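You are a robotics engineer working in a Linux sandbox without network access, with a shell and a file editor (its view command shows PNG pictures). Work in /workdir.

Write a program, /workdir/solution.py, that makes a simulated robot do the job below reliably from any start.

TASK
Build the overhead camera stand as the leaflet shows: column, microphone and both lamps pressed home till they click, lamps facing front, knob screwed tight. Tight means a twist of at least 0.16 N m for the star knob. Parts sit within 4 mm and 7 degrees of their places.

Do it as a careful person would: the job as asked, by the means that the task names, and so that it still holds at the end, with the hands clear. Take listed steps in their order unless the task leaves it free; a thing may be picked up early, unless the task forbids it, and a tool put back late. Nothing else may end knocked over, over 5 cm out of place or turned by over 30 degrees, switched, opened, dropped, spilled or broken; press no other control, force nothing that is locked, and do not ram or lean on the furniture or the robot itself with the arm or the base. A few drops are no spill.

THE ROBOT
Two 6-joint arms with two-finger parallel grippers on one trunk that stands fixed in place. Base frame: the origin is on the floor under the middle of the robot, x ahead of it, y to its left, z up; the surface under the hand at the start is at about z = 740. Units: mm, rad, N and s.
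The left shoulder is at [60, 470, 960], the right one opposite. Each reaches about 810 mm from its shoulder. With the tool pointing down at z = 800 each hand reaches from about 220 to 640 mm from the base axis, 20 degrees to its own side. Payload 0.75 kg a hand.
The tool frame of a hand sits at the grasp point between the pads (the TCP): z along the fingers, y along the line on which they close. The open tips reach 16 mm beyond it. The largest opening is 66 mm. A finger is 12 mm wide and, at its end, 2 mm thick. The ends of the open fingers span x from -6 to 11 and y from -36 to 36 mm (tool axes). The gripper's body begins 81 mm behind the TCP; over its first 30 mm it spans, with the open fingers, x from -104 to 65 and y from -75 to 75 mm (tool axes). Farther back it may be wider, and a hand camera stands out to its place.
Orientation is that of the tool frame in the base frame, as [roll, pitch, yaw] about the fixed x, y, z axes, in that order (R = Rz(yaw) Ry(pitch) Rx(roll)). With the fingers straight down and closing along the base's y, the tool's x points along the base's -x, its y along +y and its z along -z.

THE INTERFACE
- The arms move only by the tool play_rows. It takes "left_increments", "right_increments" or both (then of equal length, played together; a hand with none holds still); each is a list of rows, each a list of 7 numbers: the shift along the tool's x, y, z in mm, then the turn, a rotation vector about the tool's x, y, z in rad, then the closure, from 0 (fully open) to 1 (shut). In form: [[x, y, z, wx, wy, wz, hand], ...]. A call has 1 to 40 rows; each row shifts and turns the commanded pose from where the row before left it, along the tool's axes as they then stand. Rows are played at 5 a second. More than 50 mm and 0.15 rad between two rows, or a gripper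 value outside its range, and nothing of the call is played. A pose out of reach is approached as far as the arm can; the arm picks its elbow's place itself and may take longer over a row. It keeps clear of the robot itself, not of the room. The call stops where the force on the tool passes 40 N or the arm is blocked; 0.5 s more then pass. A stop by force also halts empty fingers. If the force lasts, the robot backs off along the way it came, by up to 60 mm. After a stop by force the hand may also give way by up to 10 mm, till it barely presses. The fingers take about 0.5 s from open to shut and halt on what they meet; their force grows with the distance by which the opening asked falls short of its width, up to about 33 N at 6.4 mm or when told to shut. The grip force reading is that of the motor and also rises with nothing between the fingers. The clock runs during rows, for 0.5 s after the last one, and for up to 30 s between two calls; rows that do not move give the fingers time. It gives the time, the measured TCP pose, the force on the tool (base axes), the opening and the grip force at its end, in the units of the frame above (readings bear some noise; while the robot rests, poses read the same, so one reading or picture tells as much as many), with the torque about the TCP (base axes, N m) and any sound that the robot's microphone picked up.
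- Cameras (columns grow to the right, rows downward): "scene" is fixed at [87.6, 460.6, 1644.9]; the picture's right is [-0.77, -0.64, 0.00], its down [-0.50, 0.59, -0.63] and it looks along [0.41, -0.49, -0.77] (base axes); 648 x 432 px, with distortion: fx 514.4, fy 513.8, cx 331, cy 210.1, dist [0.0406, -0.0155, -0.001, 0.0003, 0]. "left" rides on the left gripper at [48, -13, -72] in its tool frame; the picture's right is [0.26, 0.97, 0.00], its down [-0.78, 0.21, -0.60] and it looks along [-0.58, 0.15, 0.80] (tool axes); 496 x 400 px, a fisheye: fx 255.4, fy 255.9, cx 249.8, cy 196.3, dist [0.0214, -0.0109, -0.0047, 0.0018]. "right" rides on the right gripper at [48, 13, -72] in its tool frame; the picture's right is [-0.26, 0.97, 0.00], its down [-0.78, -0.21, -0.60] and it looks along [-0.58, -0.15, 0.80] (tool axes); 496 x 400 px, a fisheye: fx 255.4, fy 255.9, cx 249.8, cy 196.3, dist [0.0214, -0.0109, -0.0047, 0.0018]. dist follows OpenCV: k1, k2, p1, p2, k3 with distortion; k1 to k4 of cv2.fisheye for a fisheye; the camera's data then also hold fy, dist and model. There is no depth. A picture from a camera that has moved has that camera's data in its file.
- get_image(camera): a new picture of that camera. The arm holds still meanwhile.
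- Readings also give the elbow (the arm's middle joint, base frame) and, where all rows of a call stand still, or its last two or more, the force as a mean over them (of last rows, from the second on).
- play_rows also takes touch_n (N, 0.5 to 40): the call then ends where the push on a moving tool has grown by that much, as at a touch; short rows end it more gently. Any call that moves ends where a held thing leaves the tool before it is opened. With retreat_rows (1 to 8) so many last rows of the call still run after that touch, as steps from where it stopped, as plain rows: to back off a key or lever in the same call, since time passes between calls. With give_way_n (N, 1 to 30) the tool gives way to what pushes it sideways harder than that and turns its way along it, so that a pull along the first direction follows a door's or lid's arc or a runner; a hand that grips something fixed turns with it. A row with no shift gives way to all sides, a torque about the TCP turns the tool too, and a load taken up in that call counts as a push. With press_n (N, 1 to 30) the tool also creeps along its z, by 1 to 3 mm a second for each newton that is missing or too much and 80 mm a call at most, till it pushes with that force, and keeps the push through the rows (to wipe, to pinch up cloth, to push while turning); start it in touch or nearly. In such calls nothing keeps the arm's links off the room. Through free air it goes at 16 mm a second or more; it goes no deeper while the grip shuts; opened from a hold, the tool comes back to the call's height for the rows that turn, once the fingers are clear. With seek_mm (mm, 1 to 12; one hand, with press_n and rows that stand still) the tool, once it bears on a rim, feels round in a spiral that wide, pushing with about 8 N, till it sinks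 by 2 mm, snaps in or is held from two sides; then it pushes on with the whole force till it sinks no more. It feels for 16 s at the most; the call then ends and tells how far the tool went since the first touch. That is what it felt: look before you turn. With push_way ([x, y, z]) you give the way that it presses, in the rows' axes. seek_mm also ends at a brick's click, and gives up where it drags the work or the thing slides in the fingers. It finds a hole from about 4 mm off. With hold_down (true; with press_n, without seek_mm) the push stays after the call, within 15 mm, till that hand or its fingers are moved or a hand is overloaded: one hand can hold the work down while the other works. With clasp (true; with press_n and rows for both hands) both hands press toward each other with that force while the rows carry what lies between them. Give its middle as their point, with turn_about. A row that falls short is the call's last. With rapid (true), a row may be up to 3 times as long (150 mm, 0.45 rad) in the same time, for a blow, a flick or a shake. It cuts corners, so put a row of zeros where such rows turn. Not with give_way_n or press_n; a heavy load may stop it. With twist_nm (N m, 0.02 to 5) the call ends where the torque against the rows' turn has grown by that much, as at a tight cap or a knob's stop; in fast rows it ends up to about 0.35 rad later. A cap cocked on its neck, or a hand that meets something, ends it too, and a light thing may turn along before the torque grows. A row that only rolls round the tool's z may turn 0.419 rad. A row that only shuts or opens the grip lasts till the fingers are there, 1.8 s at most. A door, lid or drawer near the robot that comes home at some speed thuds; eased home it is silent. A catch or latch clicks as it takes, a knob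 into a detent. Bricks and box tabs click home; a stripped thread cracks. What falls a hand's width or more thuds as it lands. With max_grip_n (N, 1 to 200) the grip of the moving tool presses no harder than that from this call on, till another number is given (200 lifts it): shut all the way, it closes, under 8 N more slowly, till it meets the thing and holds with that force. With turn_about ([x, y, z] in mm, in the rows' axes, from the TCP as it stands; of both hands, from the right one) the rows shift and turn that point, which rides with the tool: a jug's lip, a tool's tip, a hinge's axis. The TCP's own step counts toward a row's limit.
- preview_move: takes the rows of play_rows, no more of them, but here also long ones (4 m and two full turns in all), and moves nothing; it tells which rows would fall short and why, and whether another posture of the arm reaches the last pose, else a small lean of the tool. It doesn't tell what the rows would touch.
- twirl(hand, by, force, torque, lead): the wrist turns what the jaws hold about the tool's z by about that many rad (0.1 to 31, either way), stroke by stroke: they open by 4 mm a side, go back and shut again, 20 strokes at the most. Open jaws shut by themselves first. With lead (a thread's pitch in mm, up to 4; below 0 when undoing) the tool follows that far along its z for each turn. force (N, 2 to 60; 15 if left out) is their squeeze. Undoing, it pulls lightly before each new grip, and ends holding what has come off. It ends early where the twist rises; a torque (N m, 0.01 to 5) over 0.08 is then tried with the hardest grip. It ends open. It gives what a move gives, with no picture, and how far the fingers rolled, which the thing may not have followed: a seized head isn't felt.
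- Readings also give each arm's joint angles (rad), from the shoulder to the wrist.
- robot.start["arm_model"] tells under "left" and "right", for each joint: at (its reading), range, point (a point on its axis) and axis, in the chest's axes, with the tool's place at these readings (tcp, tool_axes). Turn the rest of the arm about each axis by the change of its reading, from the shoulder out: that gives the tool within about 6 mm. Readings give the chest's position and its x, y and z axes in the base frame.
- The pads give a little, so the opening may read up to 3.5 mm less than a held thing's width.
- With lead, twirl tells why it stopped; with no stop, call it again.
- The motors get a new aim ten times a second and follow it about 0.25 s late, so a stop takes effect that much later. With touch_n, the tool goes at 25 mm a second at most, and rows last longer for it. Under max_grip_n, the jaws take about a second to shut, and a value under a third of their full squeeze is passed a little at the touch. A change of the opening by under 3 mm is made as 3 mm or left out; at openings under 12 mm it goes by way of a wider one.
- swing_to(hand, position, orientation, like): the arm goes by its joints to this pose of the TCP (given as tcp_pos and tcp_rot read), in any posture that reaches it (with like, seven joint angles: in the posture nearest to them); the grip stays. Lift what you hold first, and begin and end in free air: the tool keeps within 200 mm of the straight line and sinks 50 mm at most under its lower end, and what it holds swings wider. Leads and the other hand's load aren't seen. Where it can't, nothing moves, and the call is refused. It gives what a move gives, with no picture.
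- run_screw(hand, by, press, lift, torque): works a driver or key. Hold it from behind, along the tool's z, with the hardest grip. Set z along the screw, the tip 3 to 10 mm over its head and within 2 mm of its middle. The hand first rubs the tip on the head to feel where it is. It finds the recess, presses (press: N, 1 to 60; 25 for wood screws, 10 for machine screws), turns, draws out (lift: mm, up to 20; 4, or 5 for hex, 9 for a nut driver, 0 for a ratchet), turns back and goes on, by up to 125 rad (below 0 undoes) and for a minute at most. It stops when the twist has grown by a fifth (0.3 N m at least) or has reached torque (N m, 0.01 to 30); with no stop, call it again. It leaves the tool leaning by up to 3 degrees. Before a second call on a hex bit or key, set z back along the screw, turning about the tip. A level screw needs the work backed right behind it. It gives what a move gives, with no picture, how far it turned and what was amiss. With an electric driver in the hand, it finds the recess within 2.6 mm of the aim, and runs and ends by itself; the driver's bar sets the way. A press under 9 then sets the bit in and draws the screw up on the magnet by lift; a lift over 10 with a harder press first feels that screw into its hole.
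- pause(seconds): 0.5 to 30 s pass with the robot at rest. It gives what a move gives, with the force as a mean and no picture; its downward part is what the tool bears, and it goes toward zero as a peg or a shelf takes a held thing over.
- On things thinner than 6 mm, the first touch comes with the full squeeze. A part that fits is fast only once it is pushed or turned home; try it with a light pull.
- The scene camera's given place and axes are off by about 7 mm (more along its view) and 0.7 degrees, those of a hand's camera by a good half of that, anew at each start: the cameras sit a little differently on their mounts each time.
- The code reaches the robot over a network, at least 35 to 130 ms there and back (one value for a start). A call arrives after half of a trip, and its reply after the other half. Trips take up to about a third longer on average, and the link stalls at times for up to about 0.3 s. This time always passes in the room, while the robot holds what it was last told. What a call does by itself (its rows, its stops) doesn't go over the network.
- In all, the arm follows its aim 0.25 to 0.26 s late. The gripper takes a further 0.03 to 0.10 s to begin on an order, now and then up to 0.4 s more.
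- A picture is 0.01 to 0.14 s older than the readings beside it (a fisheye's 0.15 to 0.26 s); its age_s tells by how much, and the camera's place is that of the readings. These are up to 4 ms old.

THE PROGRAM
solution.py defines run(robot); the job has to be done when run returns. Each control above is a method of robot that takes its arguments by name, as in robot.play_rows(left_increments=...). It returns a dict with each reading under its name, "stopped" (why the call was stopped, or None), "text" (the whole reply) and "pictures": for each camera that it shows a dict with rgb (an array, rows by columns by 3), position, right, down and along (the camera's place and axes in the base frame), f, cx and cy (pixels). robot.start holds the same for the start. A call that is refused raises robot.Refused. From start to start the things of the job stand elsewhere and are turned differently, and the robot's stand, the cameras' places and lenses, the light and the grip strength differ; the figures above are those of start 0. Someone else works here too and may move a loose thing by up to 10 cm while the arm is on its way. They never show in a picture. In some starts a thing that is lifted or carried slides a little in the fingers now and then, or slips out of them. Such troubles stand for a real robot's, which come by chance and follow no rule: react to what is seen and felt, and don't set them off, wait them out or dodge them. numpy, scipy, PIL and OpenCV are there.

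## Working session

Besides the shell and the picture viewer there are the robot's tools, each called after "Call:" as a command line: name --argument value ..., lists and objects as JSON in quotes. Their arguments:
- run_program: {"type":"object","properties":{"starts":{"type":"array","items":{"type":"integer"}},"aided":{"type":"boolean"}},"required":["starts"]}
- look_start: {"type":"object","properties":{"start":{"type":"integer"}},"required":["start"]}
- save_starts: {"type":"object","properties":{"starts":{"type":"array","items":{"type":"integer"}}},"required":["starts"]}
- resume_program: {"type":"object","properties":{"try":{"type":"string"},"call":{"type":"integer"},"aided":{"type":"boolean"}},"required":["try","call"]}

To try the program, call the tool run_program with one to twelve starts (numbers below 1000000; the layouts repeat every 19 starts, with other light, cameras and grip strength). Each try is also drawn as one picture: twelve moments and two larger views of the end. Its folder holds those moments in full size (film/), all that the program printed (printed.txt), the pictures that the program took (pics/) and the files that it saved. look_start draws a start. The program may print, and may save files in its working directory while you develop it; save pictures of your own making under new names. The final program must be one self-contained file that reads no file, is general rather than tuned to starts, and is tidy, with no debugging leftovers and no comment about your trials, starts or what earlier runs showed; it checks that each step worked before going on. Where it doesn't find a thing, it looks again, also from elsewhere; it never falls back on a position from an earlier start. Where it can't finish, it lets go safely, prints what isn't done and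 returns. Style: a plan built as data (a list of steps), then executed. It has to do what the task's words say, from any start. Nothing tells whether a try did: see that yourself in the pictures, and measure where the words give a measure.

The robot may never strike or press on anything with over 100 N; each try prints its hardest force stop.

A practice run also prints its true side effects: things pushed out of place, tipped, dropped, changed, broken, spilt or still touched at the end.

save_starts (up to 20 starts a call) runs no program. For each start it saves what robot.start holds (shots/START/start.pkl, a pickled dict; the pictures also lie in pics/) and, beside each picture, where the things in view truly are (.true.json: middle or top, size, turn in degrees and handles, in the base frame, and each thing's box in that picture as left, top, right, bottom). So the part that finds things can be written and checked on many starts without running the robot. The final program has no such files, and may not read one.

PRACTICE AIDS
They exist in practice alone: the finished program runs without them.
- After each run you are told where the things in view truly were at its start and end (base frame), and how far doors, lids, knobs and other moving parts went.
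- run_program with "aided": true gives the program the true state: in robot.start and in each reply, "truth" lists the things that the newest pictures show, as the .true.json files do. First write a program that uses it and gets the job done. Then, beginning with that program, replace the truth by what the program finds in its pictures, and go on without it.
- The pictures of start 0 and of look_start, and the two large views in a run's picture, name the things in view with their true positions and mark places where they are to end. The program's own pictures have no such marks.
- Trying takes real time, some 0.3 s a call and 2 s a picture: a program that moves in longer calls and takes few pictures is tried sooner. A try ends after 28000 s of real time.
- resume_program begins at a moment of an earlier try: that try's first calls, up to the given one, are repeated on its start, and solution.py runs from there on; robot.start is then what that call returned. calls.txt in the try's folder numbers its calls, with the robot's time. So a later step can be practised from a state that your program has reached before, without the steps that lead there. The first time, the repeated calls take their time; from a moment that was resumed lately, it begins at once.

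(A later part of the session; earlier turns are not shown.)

```bash
cd /workdir && ls && wc -l src/*.py
```

```text
__pycache__
build.sh
dev.sh
exp
mont.py
nt.sh
pics
runs
shots
solution.py
src
start0
tmp
vers
    96 src/a_geom.py
   201 src/b_shape.py
   220 src/c_arm.py
   294 src/d_view.py
    31 src/e1.py
    23 src/e2.py
   170 src/e_parts.py
   230 src/f_world.py
   241 src/g_plan.py
   266 src/h_job.py
   364 src/i_job.py
   196 src/x_dev.py
     2 src/y_state.py
    35 src/z_exp.py
  2369 total
```

```bash
cd /workdir && cat src/a_geom.py src/b_shape.py
```

```text
from copy import copy
from functools import cached_property, lru_cache, partial
from itertools import product
from types import SimpleNamespace

import cv2
import numpy as np
from scipy.spatial.transform import Rotation

EX, EY, EZ = np.eye(3)


# ---------------------------------------------------------------- geometry
def unit(v):
    return v / np.maximum(np.linalg.norm(v, axis=-1, keepdims=True), 1e-9)


def norm(v):
    return float(np.linalg.norm(v))


def rot(w):
    return cv2.Rodrigues(np.array(w, float))[0]


def rotvec(R):
    return Rotation.from_matrix(R).as_rotvec()


def turn(axis, degrees):
    return rot(np.asarray(axis) * np.radians(degrees))


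def pose(p=(0, 0, 0), R=None):
    T = np.eye(4)
    T[:3, 3] = p
    if R is not None:
        T[:3, :3] = R
    return T


def flat(x, y, z, yaw=0.0):
    return pose((x, y, z), turn(EZ, yaw))


def inv(T):
    return pose(-T[:3, :3].T @ T[:3, 3], T[:3, :3].T)


def carry(T, points):
    return np.asarray(points, float) @ T[:3, :3].T + T[:3, 3]


def nudged(T, d):
    """T shifted by d[:3] and turned about its own origin by d[3:], both in the outer axes."""
    return pose(T[:3, 3] + d[:3], rot(d[3:6]) @ T[:3, :3])


def shifted(T, v):
    return pose(T[:3, 3] + v, T[:3, :3])


def gap(A, B):
    """The nudge that takes B to A."""
    return np.r_[A[:3, 3] - B[:3, 3], rotvec(A[:3, :3] @ B[:3, :3].T)]


def apart(A, B):
    d = gap(A, B)
    return norm(d[:3]), float(np.degrees(norm(d[3:])))


def lever(a):
    """Turns a nudge about one point into the same nudge about the point a further on."""
    M = np.eye(6)
    M[:3, 3:] = np.cross(np.eye(3), a).T
    return M


def spread(xy, z, tilt, yaw):
    """Standard deviations of a nudge, from mm and degrees."""
    return np.r_[xy, xy, z, np.radians([tilt, tilt, yaw])]


def yaw_of(T):
    return float(np.degrees(np.arctan2(T[1, 0], T[0, 0])))


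def tilt_of(T):
    return float(np.degrees(np.arccos(np.clip(T[2, 2], -1, 1))))


def wrap(angle, period=360.0):
    return (angle + period / 2) % period - period / 2


# ---------------------------------------------------------------- shapes
class Solid:
    """A box, an upright cylinder or a ball, given by its bounds, with at most one pocket."""

    def __init__(self, kind, lo, hi, paint=None, pocket=None):
        self.kind, self.paint, self.pocket = kind, paint, pocket
        self.lo, self.hi = np.array(lo, float), np.array(hi, float)
        self.mid, self.half = (self.lo + self.hi) / 2, (self.hi - self.lo) / 2

    def span(self, eye, rays):
        """Where the lines eye + t * rays enter and leave."""
        o = eye - self.mid
        d = np.where(np.abs(rays) < 1e-9, 1e-9, rays)
        t0, t1 = (-self.half - o) / d, (self.half - o) / d
        enter, leave = np.minimum(t0, t1).max(1), np.maximum(t0, t1).min(1)
        if self.kind != 'box':
            k = 3 if self.kind == 'ball' else 2
            a, b = (d[:, :k] ** 2).sum(1), d[:, :k] @ o[:k]
            disc = b * b - a * (o[:k] @ o[:k] - self.half[0] ** 2)
            root = np.sqrt(np.maximum(disc, 0))
            enter = np.maximum(enter, (-b - root) / a)
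            leave = np.where(disc > 0, np.minimum(leave, (-b + root) / a), -np.inf)
        return enter, leave

    def hit(self, eye, rays):
        """The first t at which each line is in the material, inf where it misses."""
        enter, leave = self.span(eye, rays)
        if self.pocket is not None:
            a, b = self.pocket.span(eye, rays)
            enter = np.where((a <= enter + 1e-6) & (b > enter), b, enter)
        return np.where((leave > enter + 1e-6) & (enter > 0), enter, np.inf)

    def skin(self, pitch):
        """Points spread over the surface."""
        grid = np.array(list(product(*[np.linspace(-1, 1, int(2 * h / pitch) + 2 + (self.kind != 'box'))
                                       for h in self.half])))
        grid = grid[np.abs(grid).max(1) > 0.99]
        k = {'box': 0, 'round': 2, 'ball': 3}[self.kind]
        if k:
            grid[:, :k] = unit(grid[:, :k]) * np.abs(grid[:, :k]).max(1, keepdims=True)
        return self.mid + grid * self.half

    def distance(self, points):
        d = np.abs(points - self.mid)
        if self.kind == 'ball':
            return np.linalg.norm(d, axis=1) - self.half[0]
        if self.kind == 'round':
            d = np.c_[np.hypot(d[:, 0], d[:, 1]) - self.half[0], d[:, 2] - self.half[2]]
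        else:
            d = d - self.half
        return np.linalg.norm(np.maximum(d, 0), axis=1) + np.minimum(d.max(1), 0)


class Shape:
    """Solids, and points along the lines that they show in a picture."""

    def __init__(self, pitch=2.0):
        self.pitch, self.solids, self.limbs, self.lines = pitch, [], [], []

    def _add(self, points, along, n1, n2, fillet, weight):
        n = len(points)
        cols = [np.broadcast_to(v, (n, 3)) for v in (points, along, n1, n2)]
        self.lines.append(np.c_[np.hstack(cols), np.tile([fillet, weight, len(self.lines)], (n, 1))])

    def line(self, a, b, n1=EZ, n2=EZ, fillet=0.0, weight=1.0):
        a, b = np.array(a, float), np.array(b, float)
        length = norm(b - a)
        trim = min(0.3 * length, 1.0 + fillet) / length
        s = np.linspace(trim, 1 - trim, max(2, int(length / self.pitch + 0.37)))[:, None]
        self._add(a + s * (b - a), unit(b - a), n1, n2, fillet, weight)

    def ring(self, x, y, z, r, up=1.0, out=1.0, fillet=0.0, weight=1.0):
        a = np.linspace(0, 2 * np.pi, max(12, int(6.28 * r / self.pitch)), endpoint=False)
        radial = np.c_[np.cos(a), np.sin(a), 0 * a]
        self._add(r * radial + [x, y, z], np.cross(EZ, radial), up * EZ,
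                  out * radial if out else up * EZ, fillet, weight)

    def frame(self, x, y, z, sx, sy, up=1.0, out=1.0, fillet=0.0, weight=1.0):
        c = np.array([x, y, z])
        for n, t, a, b in ((EX, EY, sx, sy), (EY, EX, sy, sx)):
            for s in (-1, 1):
                m = c + s * n * a / 2
                self.line(m - t * b / 2, m + t * b / 2, up * EZ, out * s * n if out else up * EZ, fillet, weight)

    def posts(self, x, y, sx, sy, z0, z1, out=1.0, fillet=0.0, weight=1.0):
        for i in (-1, 1):
            for j in (-1, 1):
                px, py = x + i * sx / 2, y + j * sy / 2
                self.line((px, py, z0), (px, py, z1), out * i * EX, out * j * EY, fillet, weight)

    def box(self, x, y, sx, sy, z0, z1, paint, fillet=0.0, hole=None, foot=0.5, weight=1.0):
        """hole is (sx, sy, floor); foot is the weight of the lower edges."""
        self.frame(x, y, z1, sx, sy, 1, 1, fillet, weight)
        self.posts(x, y, sx, sy, z0, z1, 1, fillet, weight)
        if foot:
            self.frame(x, y, z0, sx, sy, -1, 1, fillet, foot)
        pocket = None
        if hole:
            hx, hy, floor = hole
            self.frame(x, y, z1, hx, hy, 1, -1, 0, weight)
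            pocket = Solid('box', (x - hx / 2, y - hy / 2, floor), (x + hx / 2, y + hy / 2, z1 + 1))
        self.solids.append(Solid('box', (x - sx / 2, y - sy / 2, z0), (x + sx / 2, y + sy / 2, z1), paint, pocket))

    def drum(self, x, y, r, z0, z1, paint, fillet=0.0, bore=None, top=1.0, foot=0.5, side=1.0):
        if top:
            self.ring(x, y, z1, r, 1, 1, fillet, top)
        if foot:
            self.ring(x, y, z0, r, -1, 1, fillet, foot)
        pocket = None
        if bore:
            self.ring(x, y, z1, bore, 1, -1)
            self.ring(x, y, z0, bore, -1, -1)
            pocket = Solid('round', (x - bore, y - bore, z0 - 1), (x + bore, y + bore, z1 + 1))
        self.solids.append(Solid('round', (x - r, y - r, z0), (x + r, y + r, z1), paint, pocket))
        if side:
            self.limbs.append((self.solids[-1], side))

    def ball(self, z, r, paint):
        self.solids.append(Solid('ball', (-r, -r, z - r), (r, r, z + r), paint))
        self.limbs.append((self.solids[-1], 1.0))

    def patch(self, lo, hi, paint):
        """A flat rectangle of another colour on a face."""
        lo, hi = np.array(lo, float), np.array(hi, float)
        a, b = np.eye(3)[hi > lo] * (hi - lo)
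        normal = (hi == lo) * np.sign(lo)
        corners = [lo, lo + a, hi, lo + b]
        for i in range(4):
            self.line(corners[i - 1], corners[i], normal, normal)
        self.solids.append(Solid('box', lo - 0.1 * (hi == lo), hi + 0.1 * (hi == lo), paint))

    @cached_property
    def bounds(self):
        return np.array([np.min([s.lo for s in self.solids], axis=0), np.max([s.hi for s in self.solids], axis=0)])

    @cached_property
    def corners(self):
        return np.array(list(product(*self.bounds.T)))

    @cached_property
    def size(self):
        return norm(self.bounds[1] - self.bounds[0])

    @cached_property
    def skin(self):
        return np.vstack([s.skin(9.0) for s in self.solids])

    @cached_property
    def packed(self):
        return np.vstack(self.lines)

    def core(self, count=40):
        """Points spread through the material, each with its paint."""
        solids = [s for s in self.solids if s.paint and s.half.min() > 3]
        shares = np.array([np.prod(np.sort(s.half)[1:]) for s in solids])
        rng, out = np.random.default_rng(0), []
        for s, share in zip(solids, shares / shares.sum()):
            points = s.mid + np.clip(rng.uniform(-1.3, 1.3, (400, 3)), -1, 1) * np.maximum(s.half - 2, 1)
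            out += [(p, s.paint) for p in points[s.distance(points) < -0.9][:round(count * share)]]
        return out

    def outline(self, eye):
        """The lines that face the eye, in the shape's own axes: a row for each point, with its place,
        its direction, the place of the unrounded edge, a weight and the line's number."""
        L = self.packed
        P, D, n1, n2, r = L[:, 0:3], L[:, 3:6], L[:, 6:9], L[:, 9:12], L[:, 12:13]
        axis = P - r * (n1 + n2)
        sight = unit(eye - axis)
        a, b = (sight * n1).sum(1), (sight * n2).sum(1)
        graze = unit(np.cross(D, sight))
        graze *= np.sign((graze * (n1 + n2)).sum(1, keepdims=True))
        crease = np.minimum(a, b) > 0.05
        seen = axis + r * np.where(crease[:, None], unit(n1 + n2), graze)
        weight = L[:, 13] * (np.maximum(a, b) > 0.08) * np.where(crease & (r[:, 0] > 0.9), 0.4, 1.0)
        out = [np.c_[seen, D, P, weight, L[:, 14]]]
        for k, (s, w) in enumerate(self.limbs):
            number, radius, v = len(self.lines) + 2 * k, s.half[0], eye - s.mid
            if s.kind == 'ball':
                c = min(radius / norm(v), 0.99)
                e1 = unit(np.cross(v, [0.31, 0.52, 0.8]))
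                t = np.linspace(0, 2 * np.pi, 32, endpoint=False)[:, None]
                radial = np.cos(t) * e1 + np.sin(t) * np.cross(unit(v), e1)
                points = s.mid + radius * (c * unit(v) + np.sqrt(1 - c * c) * radial)
                out.append(np.c_[points, np.cross(unit(v), radial), points, np.tile([w, number], (32, 1))])
                continue
            c = min(radius / max(norm(v[:2]), 1e-6), 1.0)
            z = np.linspace(-1, 1, max(2, int(2 * s.half[2] / self.pitch)))[:, None] * (s.half[2] - 1) * EZ
            for side in (0, 1):
                t = np.arctan2(v[1], v[0]) + (2 * side - 1) * np.arccos(c)
                points = s.mid + z + radius * np.array([np.cos(t), np.sin(t), 0])
                out.append(np.c_[points, np.tile(EZ, (len(z), 1)), points,
                                 np.tile([w * (c < 0.8), number + side], (len(z), 1))])
        return np.vstack(out)

    def hit(self, eye, rays):
        return np.array([s.hit(eye, rays) for s in self.solids])

    def distance(self, points):
        return np.min([s.distance(points) for s in self.solids], axis=0)
```

```bash
cd /workdir && cat src/c_arm.py
```

```text
# ---------------------------------------------------------------- arms
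UPPER_ARM, FOREARM, WRIST_TO_TCP = np.array([59.55, 0, 300]), 300.0, 199.8
ELBOW_SET = np.arctan2(UPPER_ARM[0], UPPER_ARM[2])
JOINT_LOW = np.array([-2.9, -1.7, ELBOW_SET + 0.42, -2.9, 0.22, -2.95])
JOINT_HIGH = np.array([2.9, 1.14, 2.75, 2.9, 2.08, 2.95])
JOINT_STIFFNESS = np.array([150.0, 220.0, 220.0, 80.0, 150.0, 80.0])
WIDEST = 66.0


class Trouble(Exception):
    """Something has not gone as it was meant to."""


def facing(heading, lean=0.0):
    """Tool axes with the fingers down, leant by some degrees toward a heading."""
    return turn(EZ, heading) @ turn(EY, -lean) @ np.diag([-1.0, 1.0, -1.0])


class Arm:
    """One arm. Its joints are read with constant errors, which the pictures bring to light."""

    def __init__(self, robot, side):
        self.robot, self.side = robot, side
        model = robot.start['arm_model'][side]
        self.shoulder = np.array(robot.start['chest position']) + model['point'][1]
        self.outward = np.sign(self.shoulder[1])
        self.offset, self.heard = np.zeros(6), ''
        self.read(robot.start)
        self.bracket = inv(self.chain(self.q)[0]) @ View(robot.start['pictures'][side]).T
        self.mount = self.bracket.copy()
        self.trim = np.zeros(6)
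        self.lose_aim()
        self.opening, self.load, self.cast = WIDEST, None, None

    def chain(self, q):
        """The tool's pose, its Jacobian, and the places of elbow and wrist."""
        waist = rot(EZ * q[0])
        fore = waist @ rot(EY * (q[1] + q[2]))
        rolled = fore @ rot(EZ * q[3])
        R = rolled @ rot(EY * q[4]) @ rot(EZ * q[5])
        elbow = self.shoulder + waist @ rot(EY * q[1]) @ UPPER_ARM
        wrist = elbow + FOREARM * fore[:, 2]
        p = wrist + WRIST_TO_TCP * R[:, 2]
        axes = np.array([EZ, waist[:, 1], waist[:, 1], fore[:, 2], rolled[:, 1], R[:, 2]])
        levers = p - np.array([self.shoulder, self.shoulder, elbow, wrist, wrist, wrist])
        return pose(p, R), np.vstack([np.cross(axes, levers).T, axes.T]), elbow, wrist

    def solve(self, T):
        """Joint angles for one tool pose or for many."""
        R = T[..., :3, :3]
        x, y, z = np.moveaxis(T[..., :3, 3] - WRIST_TO_TCP * R[..., 2] - self.shoulder, -1, 0)
        upper, far = norm(UPPER_ARM), np.sqrt(x * x + y * y + z * z)
        bend = np.arccos(np.clip((far ** 2 - upper ** 2 - FOREARM ** 2) / (2 * upper * FOREARM), -1, 1))
        rise = np.arctan2(np.hypot(x, y), z) - np.arctan2(FOREARM * np.sin(bend), upper + FOREARM * np.cos(bend))
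        waist, pitch = np.arctan2(y, x), rise + bend
        c, s, cp, sp = np.cos(waist), np.sin(waist), np.cos(pitch), np.sin(pitch)
        back = np.stack([c * cp, s * cp, -sp, -s, c, 0 * c, c * sp, s * sp, cp], -1)
        M = back.reshape(R.shape) @ R
        return np.stack([waist, rise - ELBOW_SET, bend + ELBOW_SET, np.arctan2(M[..., 1, 2], M[..., 0, 2]),
                         np.arccos(np.clip(M[..., 2, 2], -1, 1)), np.arctan2(M[..., 2, 1], -M[..., 2, 0])], -1)

    def room(self, q):
        """How far the joints are from their limits, in rad."""
        return np.minimum(q - self.offset - JOINT_LOW, JOINT_HIGH - q + self.offset).min(-1)

    @property
    def joints(self):
        return self.q + self.offset

    @property
    def T(self):
        return self.chain(self.joints)[0]

    def read(self, reply):
        """Take in the readings; those of the joints and of the tool's pose correct each other."""
        R = Rotation.from_euler('xyz', reply[self.side + '_tcp_rot']).as_matrix()
        self.angles = [float(angle) for angle in reply[self.side + '_joint angles']]
        q = np.delete(self.angles, 2) * np.where([1, 0, 0, 1, 0, 1], -self.outward, 1)
        T, J = self.chain(q)[:2]
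        weighted = J.T / spread(0.15, 0.15, 0.035, 0.035) ** 2
        miss = gap(pose(reply[self.side + '_tcp_pos'], R), T)
        self.q = q + np.linalg.solve(weighted @ J + np.eye(6) / 0.0005 ** 2, weighted @ miss)
        self.width = reply[self.side + '_grip_width']
        self.stopped = reply['stopped'] or ''

    def call(self, control, **arguments):
        try:
            reply = getattr(self.robot, control)(**arguments)
        except self.robot.Refused as refusal:
            raise Trouble(f'{control} was refused: {refusal}') from None
        self.heard += f" {reply.get('heard', '')}"
        return reply

    @property
    def empty(self):
        return self.width < 5 or 'left the tool' in self.stopped

    def lead(self, q, sense):
        """How far the motors' aim has to lie beyond joints that move one way (1) or the other (-1)."""
        out = UPPER_ARM[0] * np.cos(q[1]) + UPPER_ARM[2] * np.sin(q[1]) + FOREARM * np.sin(q[1] + q[2])
        sag = np.array([0, 9 - 0.0715 * out, -7, 0, 0, 0])
        friction = np.array([2.5, 2.5 + 0.035 * out, 6, 1.5, 2.6, 2])
        return self.trim + (sag + sense * friction) / 1000

    def play(self, rows, aim, rest=2, **options):
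        """Play rows that bring the motors' aim to some joint angles. Tells whether they ran to their end."""
        closure = float(np.clip(1 - self.opening / WIDEST, 0, 1))
        rows = [[*map(float, row), closure] for row in [*rows, *np.zeros((rest, 6))]]
        for i in range(0, len(rows), 40):
            self.read(self.call('play_rows', **{self.side + '_increments': rows[i:i + 40]}, **options))
            if self.stopped or self.load and self.empty:
                self.lose_aim()
                if self.load and self.empty:
                    raise Trouble(f'the {self.load.name} slipped out')
                return False
        self.aim = aim
        return True

    def command(self, aims, **options):
        """Take the motors' aim through these joint angles, a row or more for each."""
        rows, T = [], self.chain(self.aim)[0]
        for aim in aims:
            d = gap(self.chain(aim)[0], T)
            n = int(max(norm(d[:3]) / 48, norm(d[3:]) / 0.14)) + 1
            for _ in range(n):
                rows.append((d.reshape(2, 3) @ T[:3, :3]).ravel() / n)
                T = nudged(T, d / n)
        return self.play(rows, self.solve(T), **options)

    def roll(self, angle, step, **options):
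        """Turn the last joint to an angle."""
        change = np.eye(6)[5] * (angle - self.aim[5])
        n = int(abs(change[5]) / step) + 1
        return self.play([change / n] * n, self.aim + change, rest=1, **options)

    def lose_aim(self):
        """After a stop or a twirl the motors aim at about where the arm is."""
        self.aim, self.sense, self.synced = self.q.copy(), np.zeros(6), False

    def follow(self, path, free=True, push=0.0, **options):
        """Go through these joint angles, aiming beyond them by what friction holds back and a push takes."""
        here, aims = self.q, []
        for q in np.asarray(path) - self.offset:
            self.sense = np.clip(self.sense + (q - here) / 0.0006, -1, 1)
            aims.append(q + self.lead(q, self.sense) + push)
            here = q
        done = self.command(aims, **options)
        if done and free and self.synced:
            self.trim = np.clip(self.trim + (np.abs(self.sense) == 1) * (here - self.q) * 0.35, -0.03, 0.03)
        return done

    def straight(self, A, B, step):
        """Joint angles along the straight way from A to B, in steps that ease off at the end."""
        d = gap(B, A)
        n = int(1.3 * max(norm(d[:3]) / step, norm(d[3:]) / 0.1)) + 1
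        shares = np.sin(np.arange(1, n + 1) * np.pi / 2 / n)
        return self.solve(np.array([nudged(A, s * d) for s in shares]))

    def glide(self, *poses, step=10.0, **options):
        path = np.vstack([self.straight(A, B, step) for A, B in zip([self.T, *poses], poses)])
        if self.room(path).min() < min(-0.12, self.room(self.joints) - 0.02):
            raise Trouble('the way is out of reach')
        return self.follow(path, **options)

    def settle(self, T, within, point=(0, 0, 0), **options):
        """Glide to a pose, and again where a point of the tool has not come near enough."""
        for _ in range(3):
            if not self.glide(T, **options):
                raise Trouble(f'the {self.side} arm was stopped')
            miss = carry(T, point) - carry(self.T, point)
            if norm(miss * [1, 1, 0.7]) < within and apart(T, self.T)[1] < 1.2:
                break

    def shift(self, T):
        """Go straight toward a pose, as far as the joints allow."""
        low, high = JOINT_LOW + self.offset - 0.12, JOINT_HIGH + self.offset + 0.1
        return self.follow(np.clip(self.straight(self.T, T, 8), low, high), free=False)

    def give(self, force):
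        """How far the joints' aim has to lead for the tool to push with some force."""
        return self.chain(self.joints)[1][:3].T @ force / 1000 / JOINT_STIFFNESS

    def stir(self, point, radius, force):
        """Bear down on something while a point of the tool goes round in circles. The shoulder stays out of it."""
        T, J = self.chain(self.joints)[:2]
        weights = np.diag([1, 1, 1, 40, 40, 100.0])
        move = np.linalg.pinv(weights @ lever(carry(T, point) - T[:3, 3]) @ J * [1, 0, 1, 1, 1, 1]) @ weights
        count = 6 + int(2 * radius)
        angles = np.arange(2 * count + 1) * 2 * np.pi / count
        radii = radius * np.interp(angles / np.pi, [0, 0.7, 2, 3.7, 4], [0, 0.6, 0.8, 1, 0])
        circles = radii * [np.cos(angles), np.sin(angles), *np.zeros((3, len(angles))), 0.012 * np.sin(2.5 * angles)]
        push = self.give(-force * EZ)
        self.sense[1] = np.sign(push[1])
        return self.follow(self.joints + (move @ circles).T, free=False, push=push)

    def relax(self):
        """Stop pushing on whatever the hand touches."""
        self.sense = np.zeros(6)
        self.command([self.q + self.lead(self.q, 0)], rest=1)

    def grip(self, opening, **options):
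        if opening != self.opening:
            self.opening = opening
            self.play([], self.aim, rest=3, **options)

    def resync(self):
        """In free air, give the motors an aim that is known."""
        if not self.synced:
            self.sense = np.zeros(6)
            aim = self.q + self.lead(self.q, 0)
            T = self.chain(aim)[0]
            self.read(self.call('swing_to', hand=self.side, position=T[:3, 3].tolist(), like=self.angles,
                                orientation=Rotation.from_matrix(T[:3, :3]).as_euler('xyz').tolist()))
            self.aim, self.synced = aim, True

    def picture(self):
        view = View(self.call('get_image', camera=self.side)['pictures'][self.side])
        view.arm, view.q, view.opening, view.T = self, self.q, self.width, self.T @ self.mount
        return view
```

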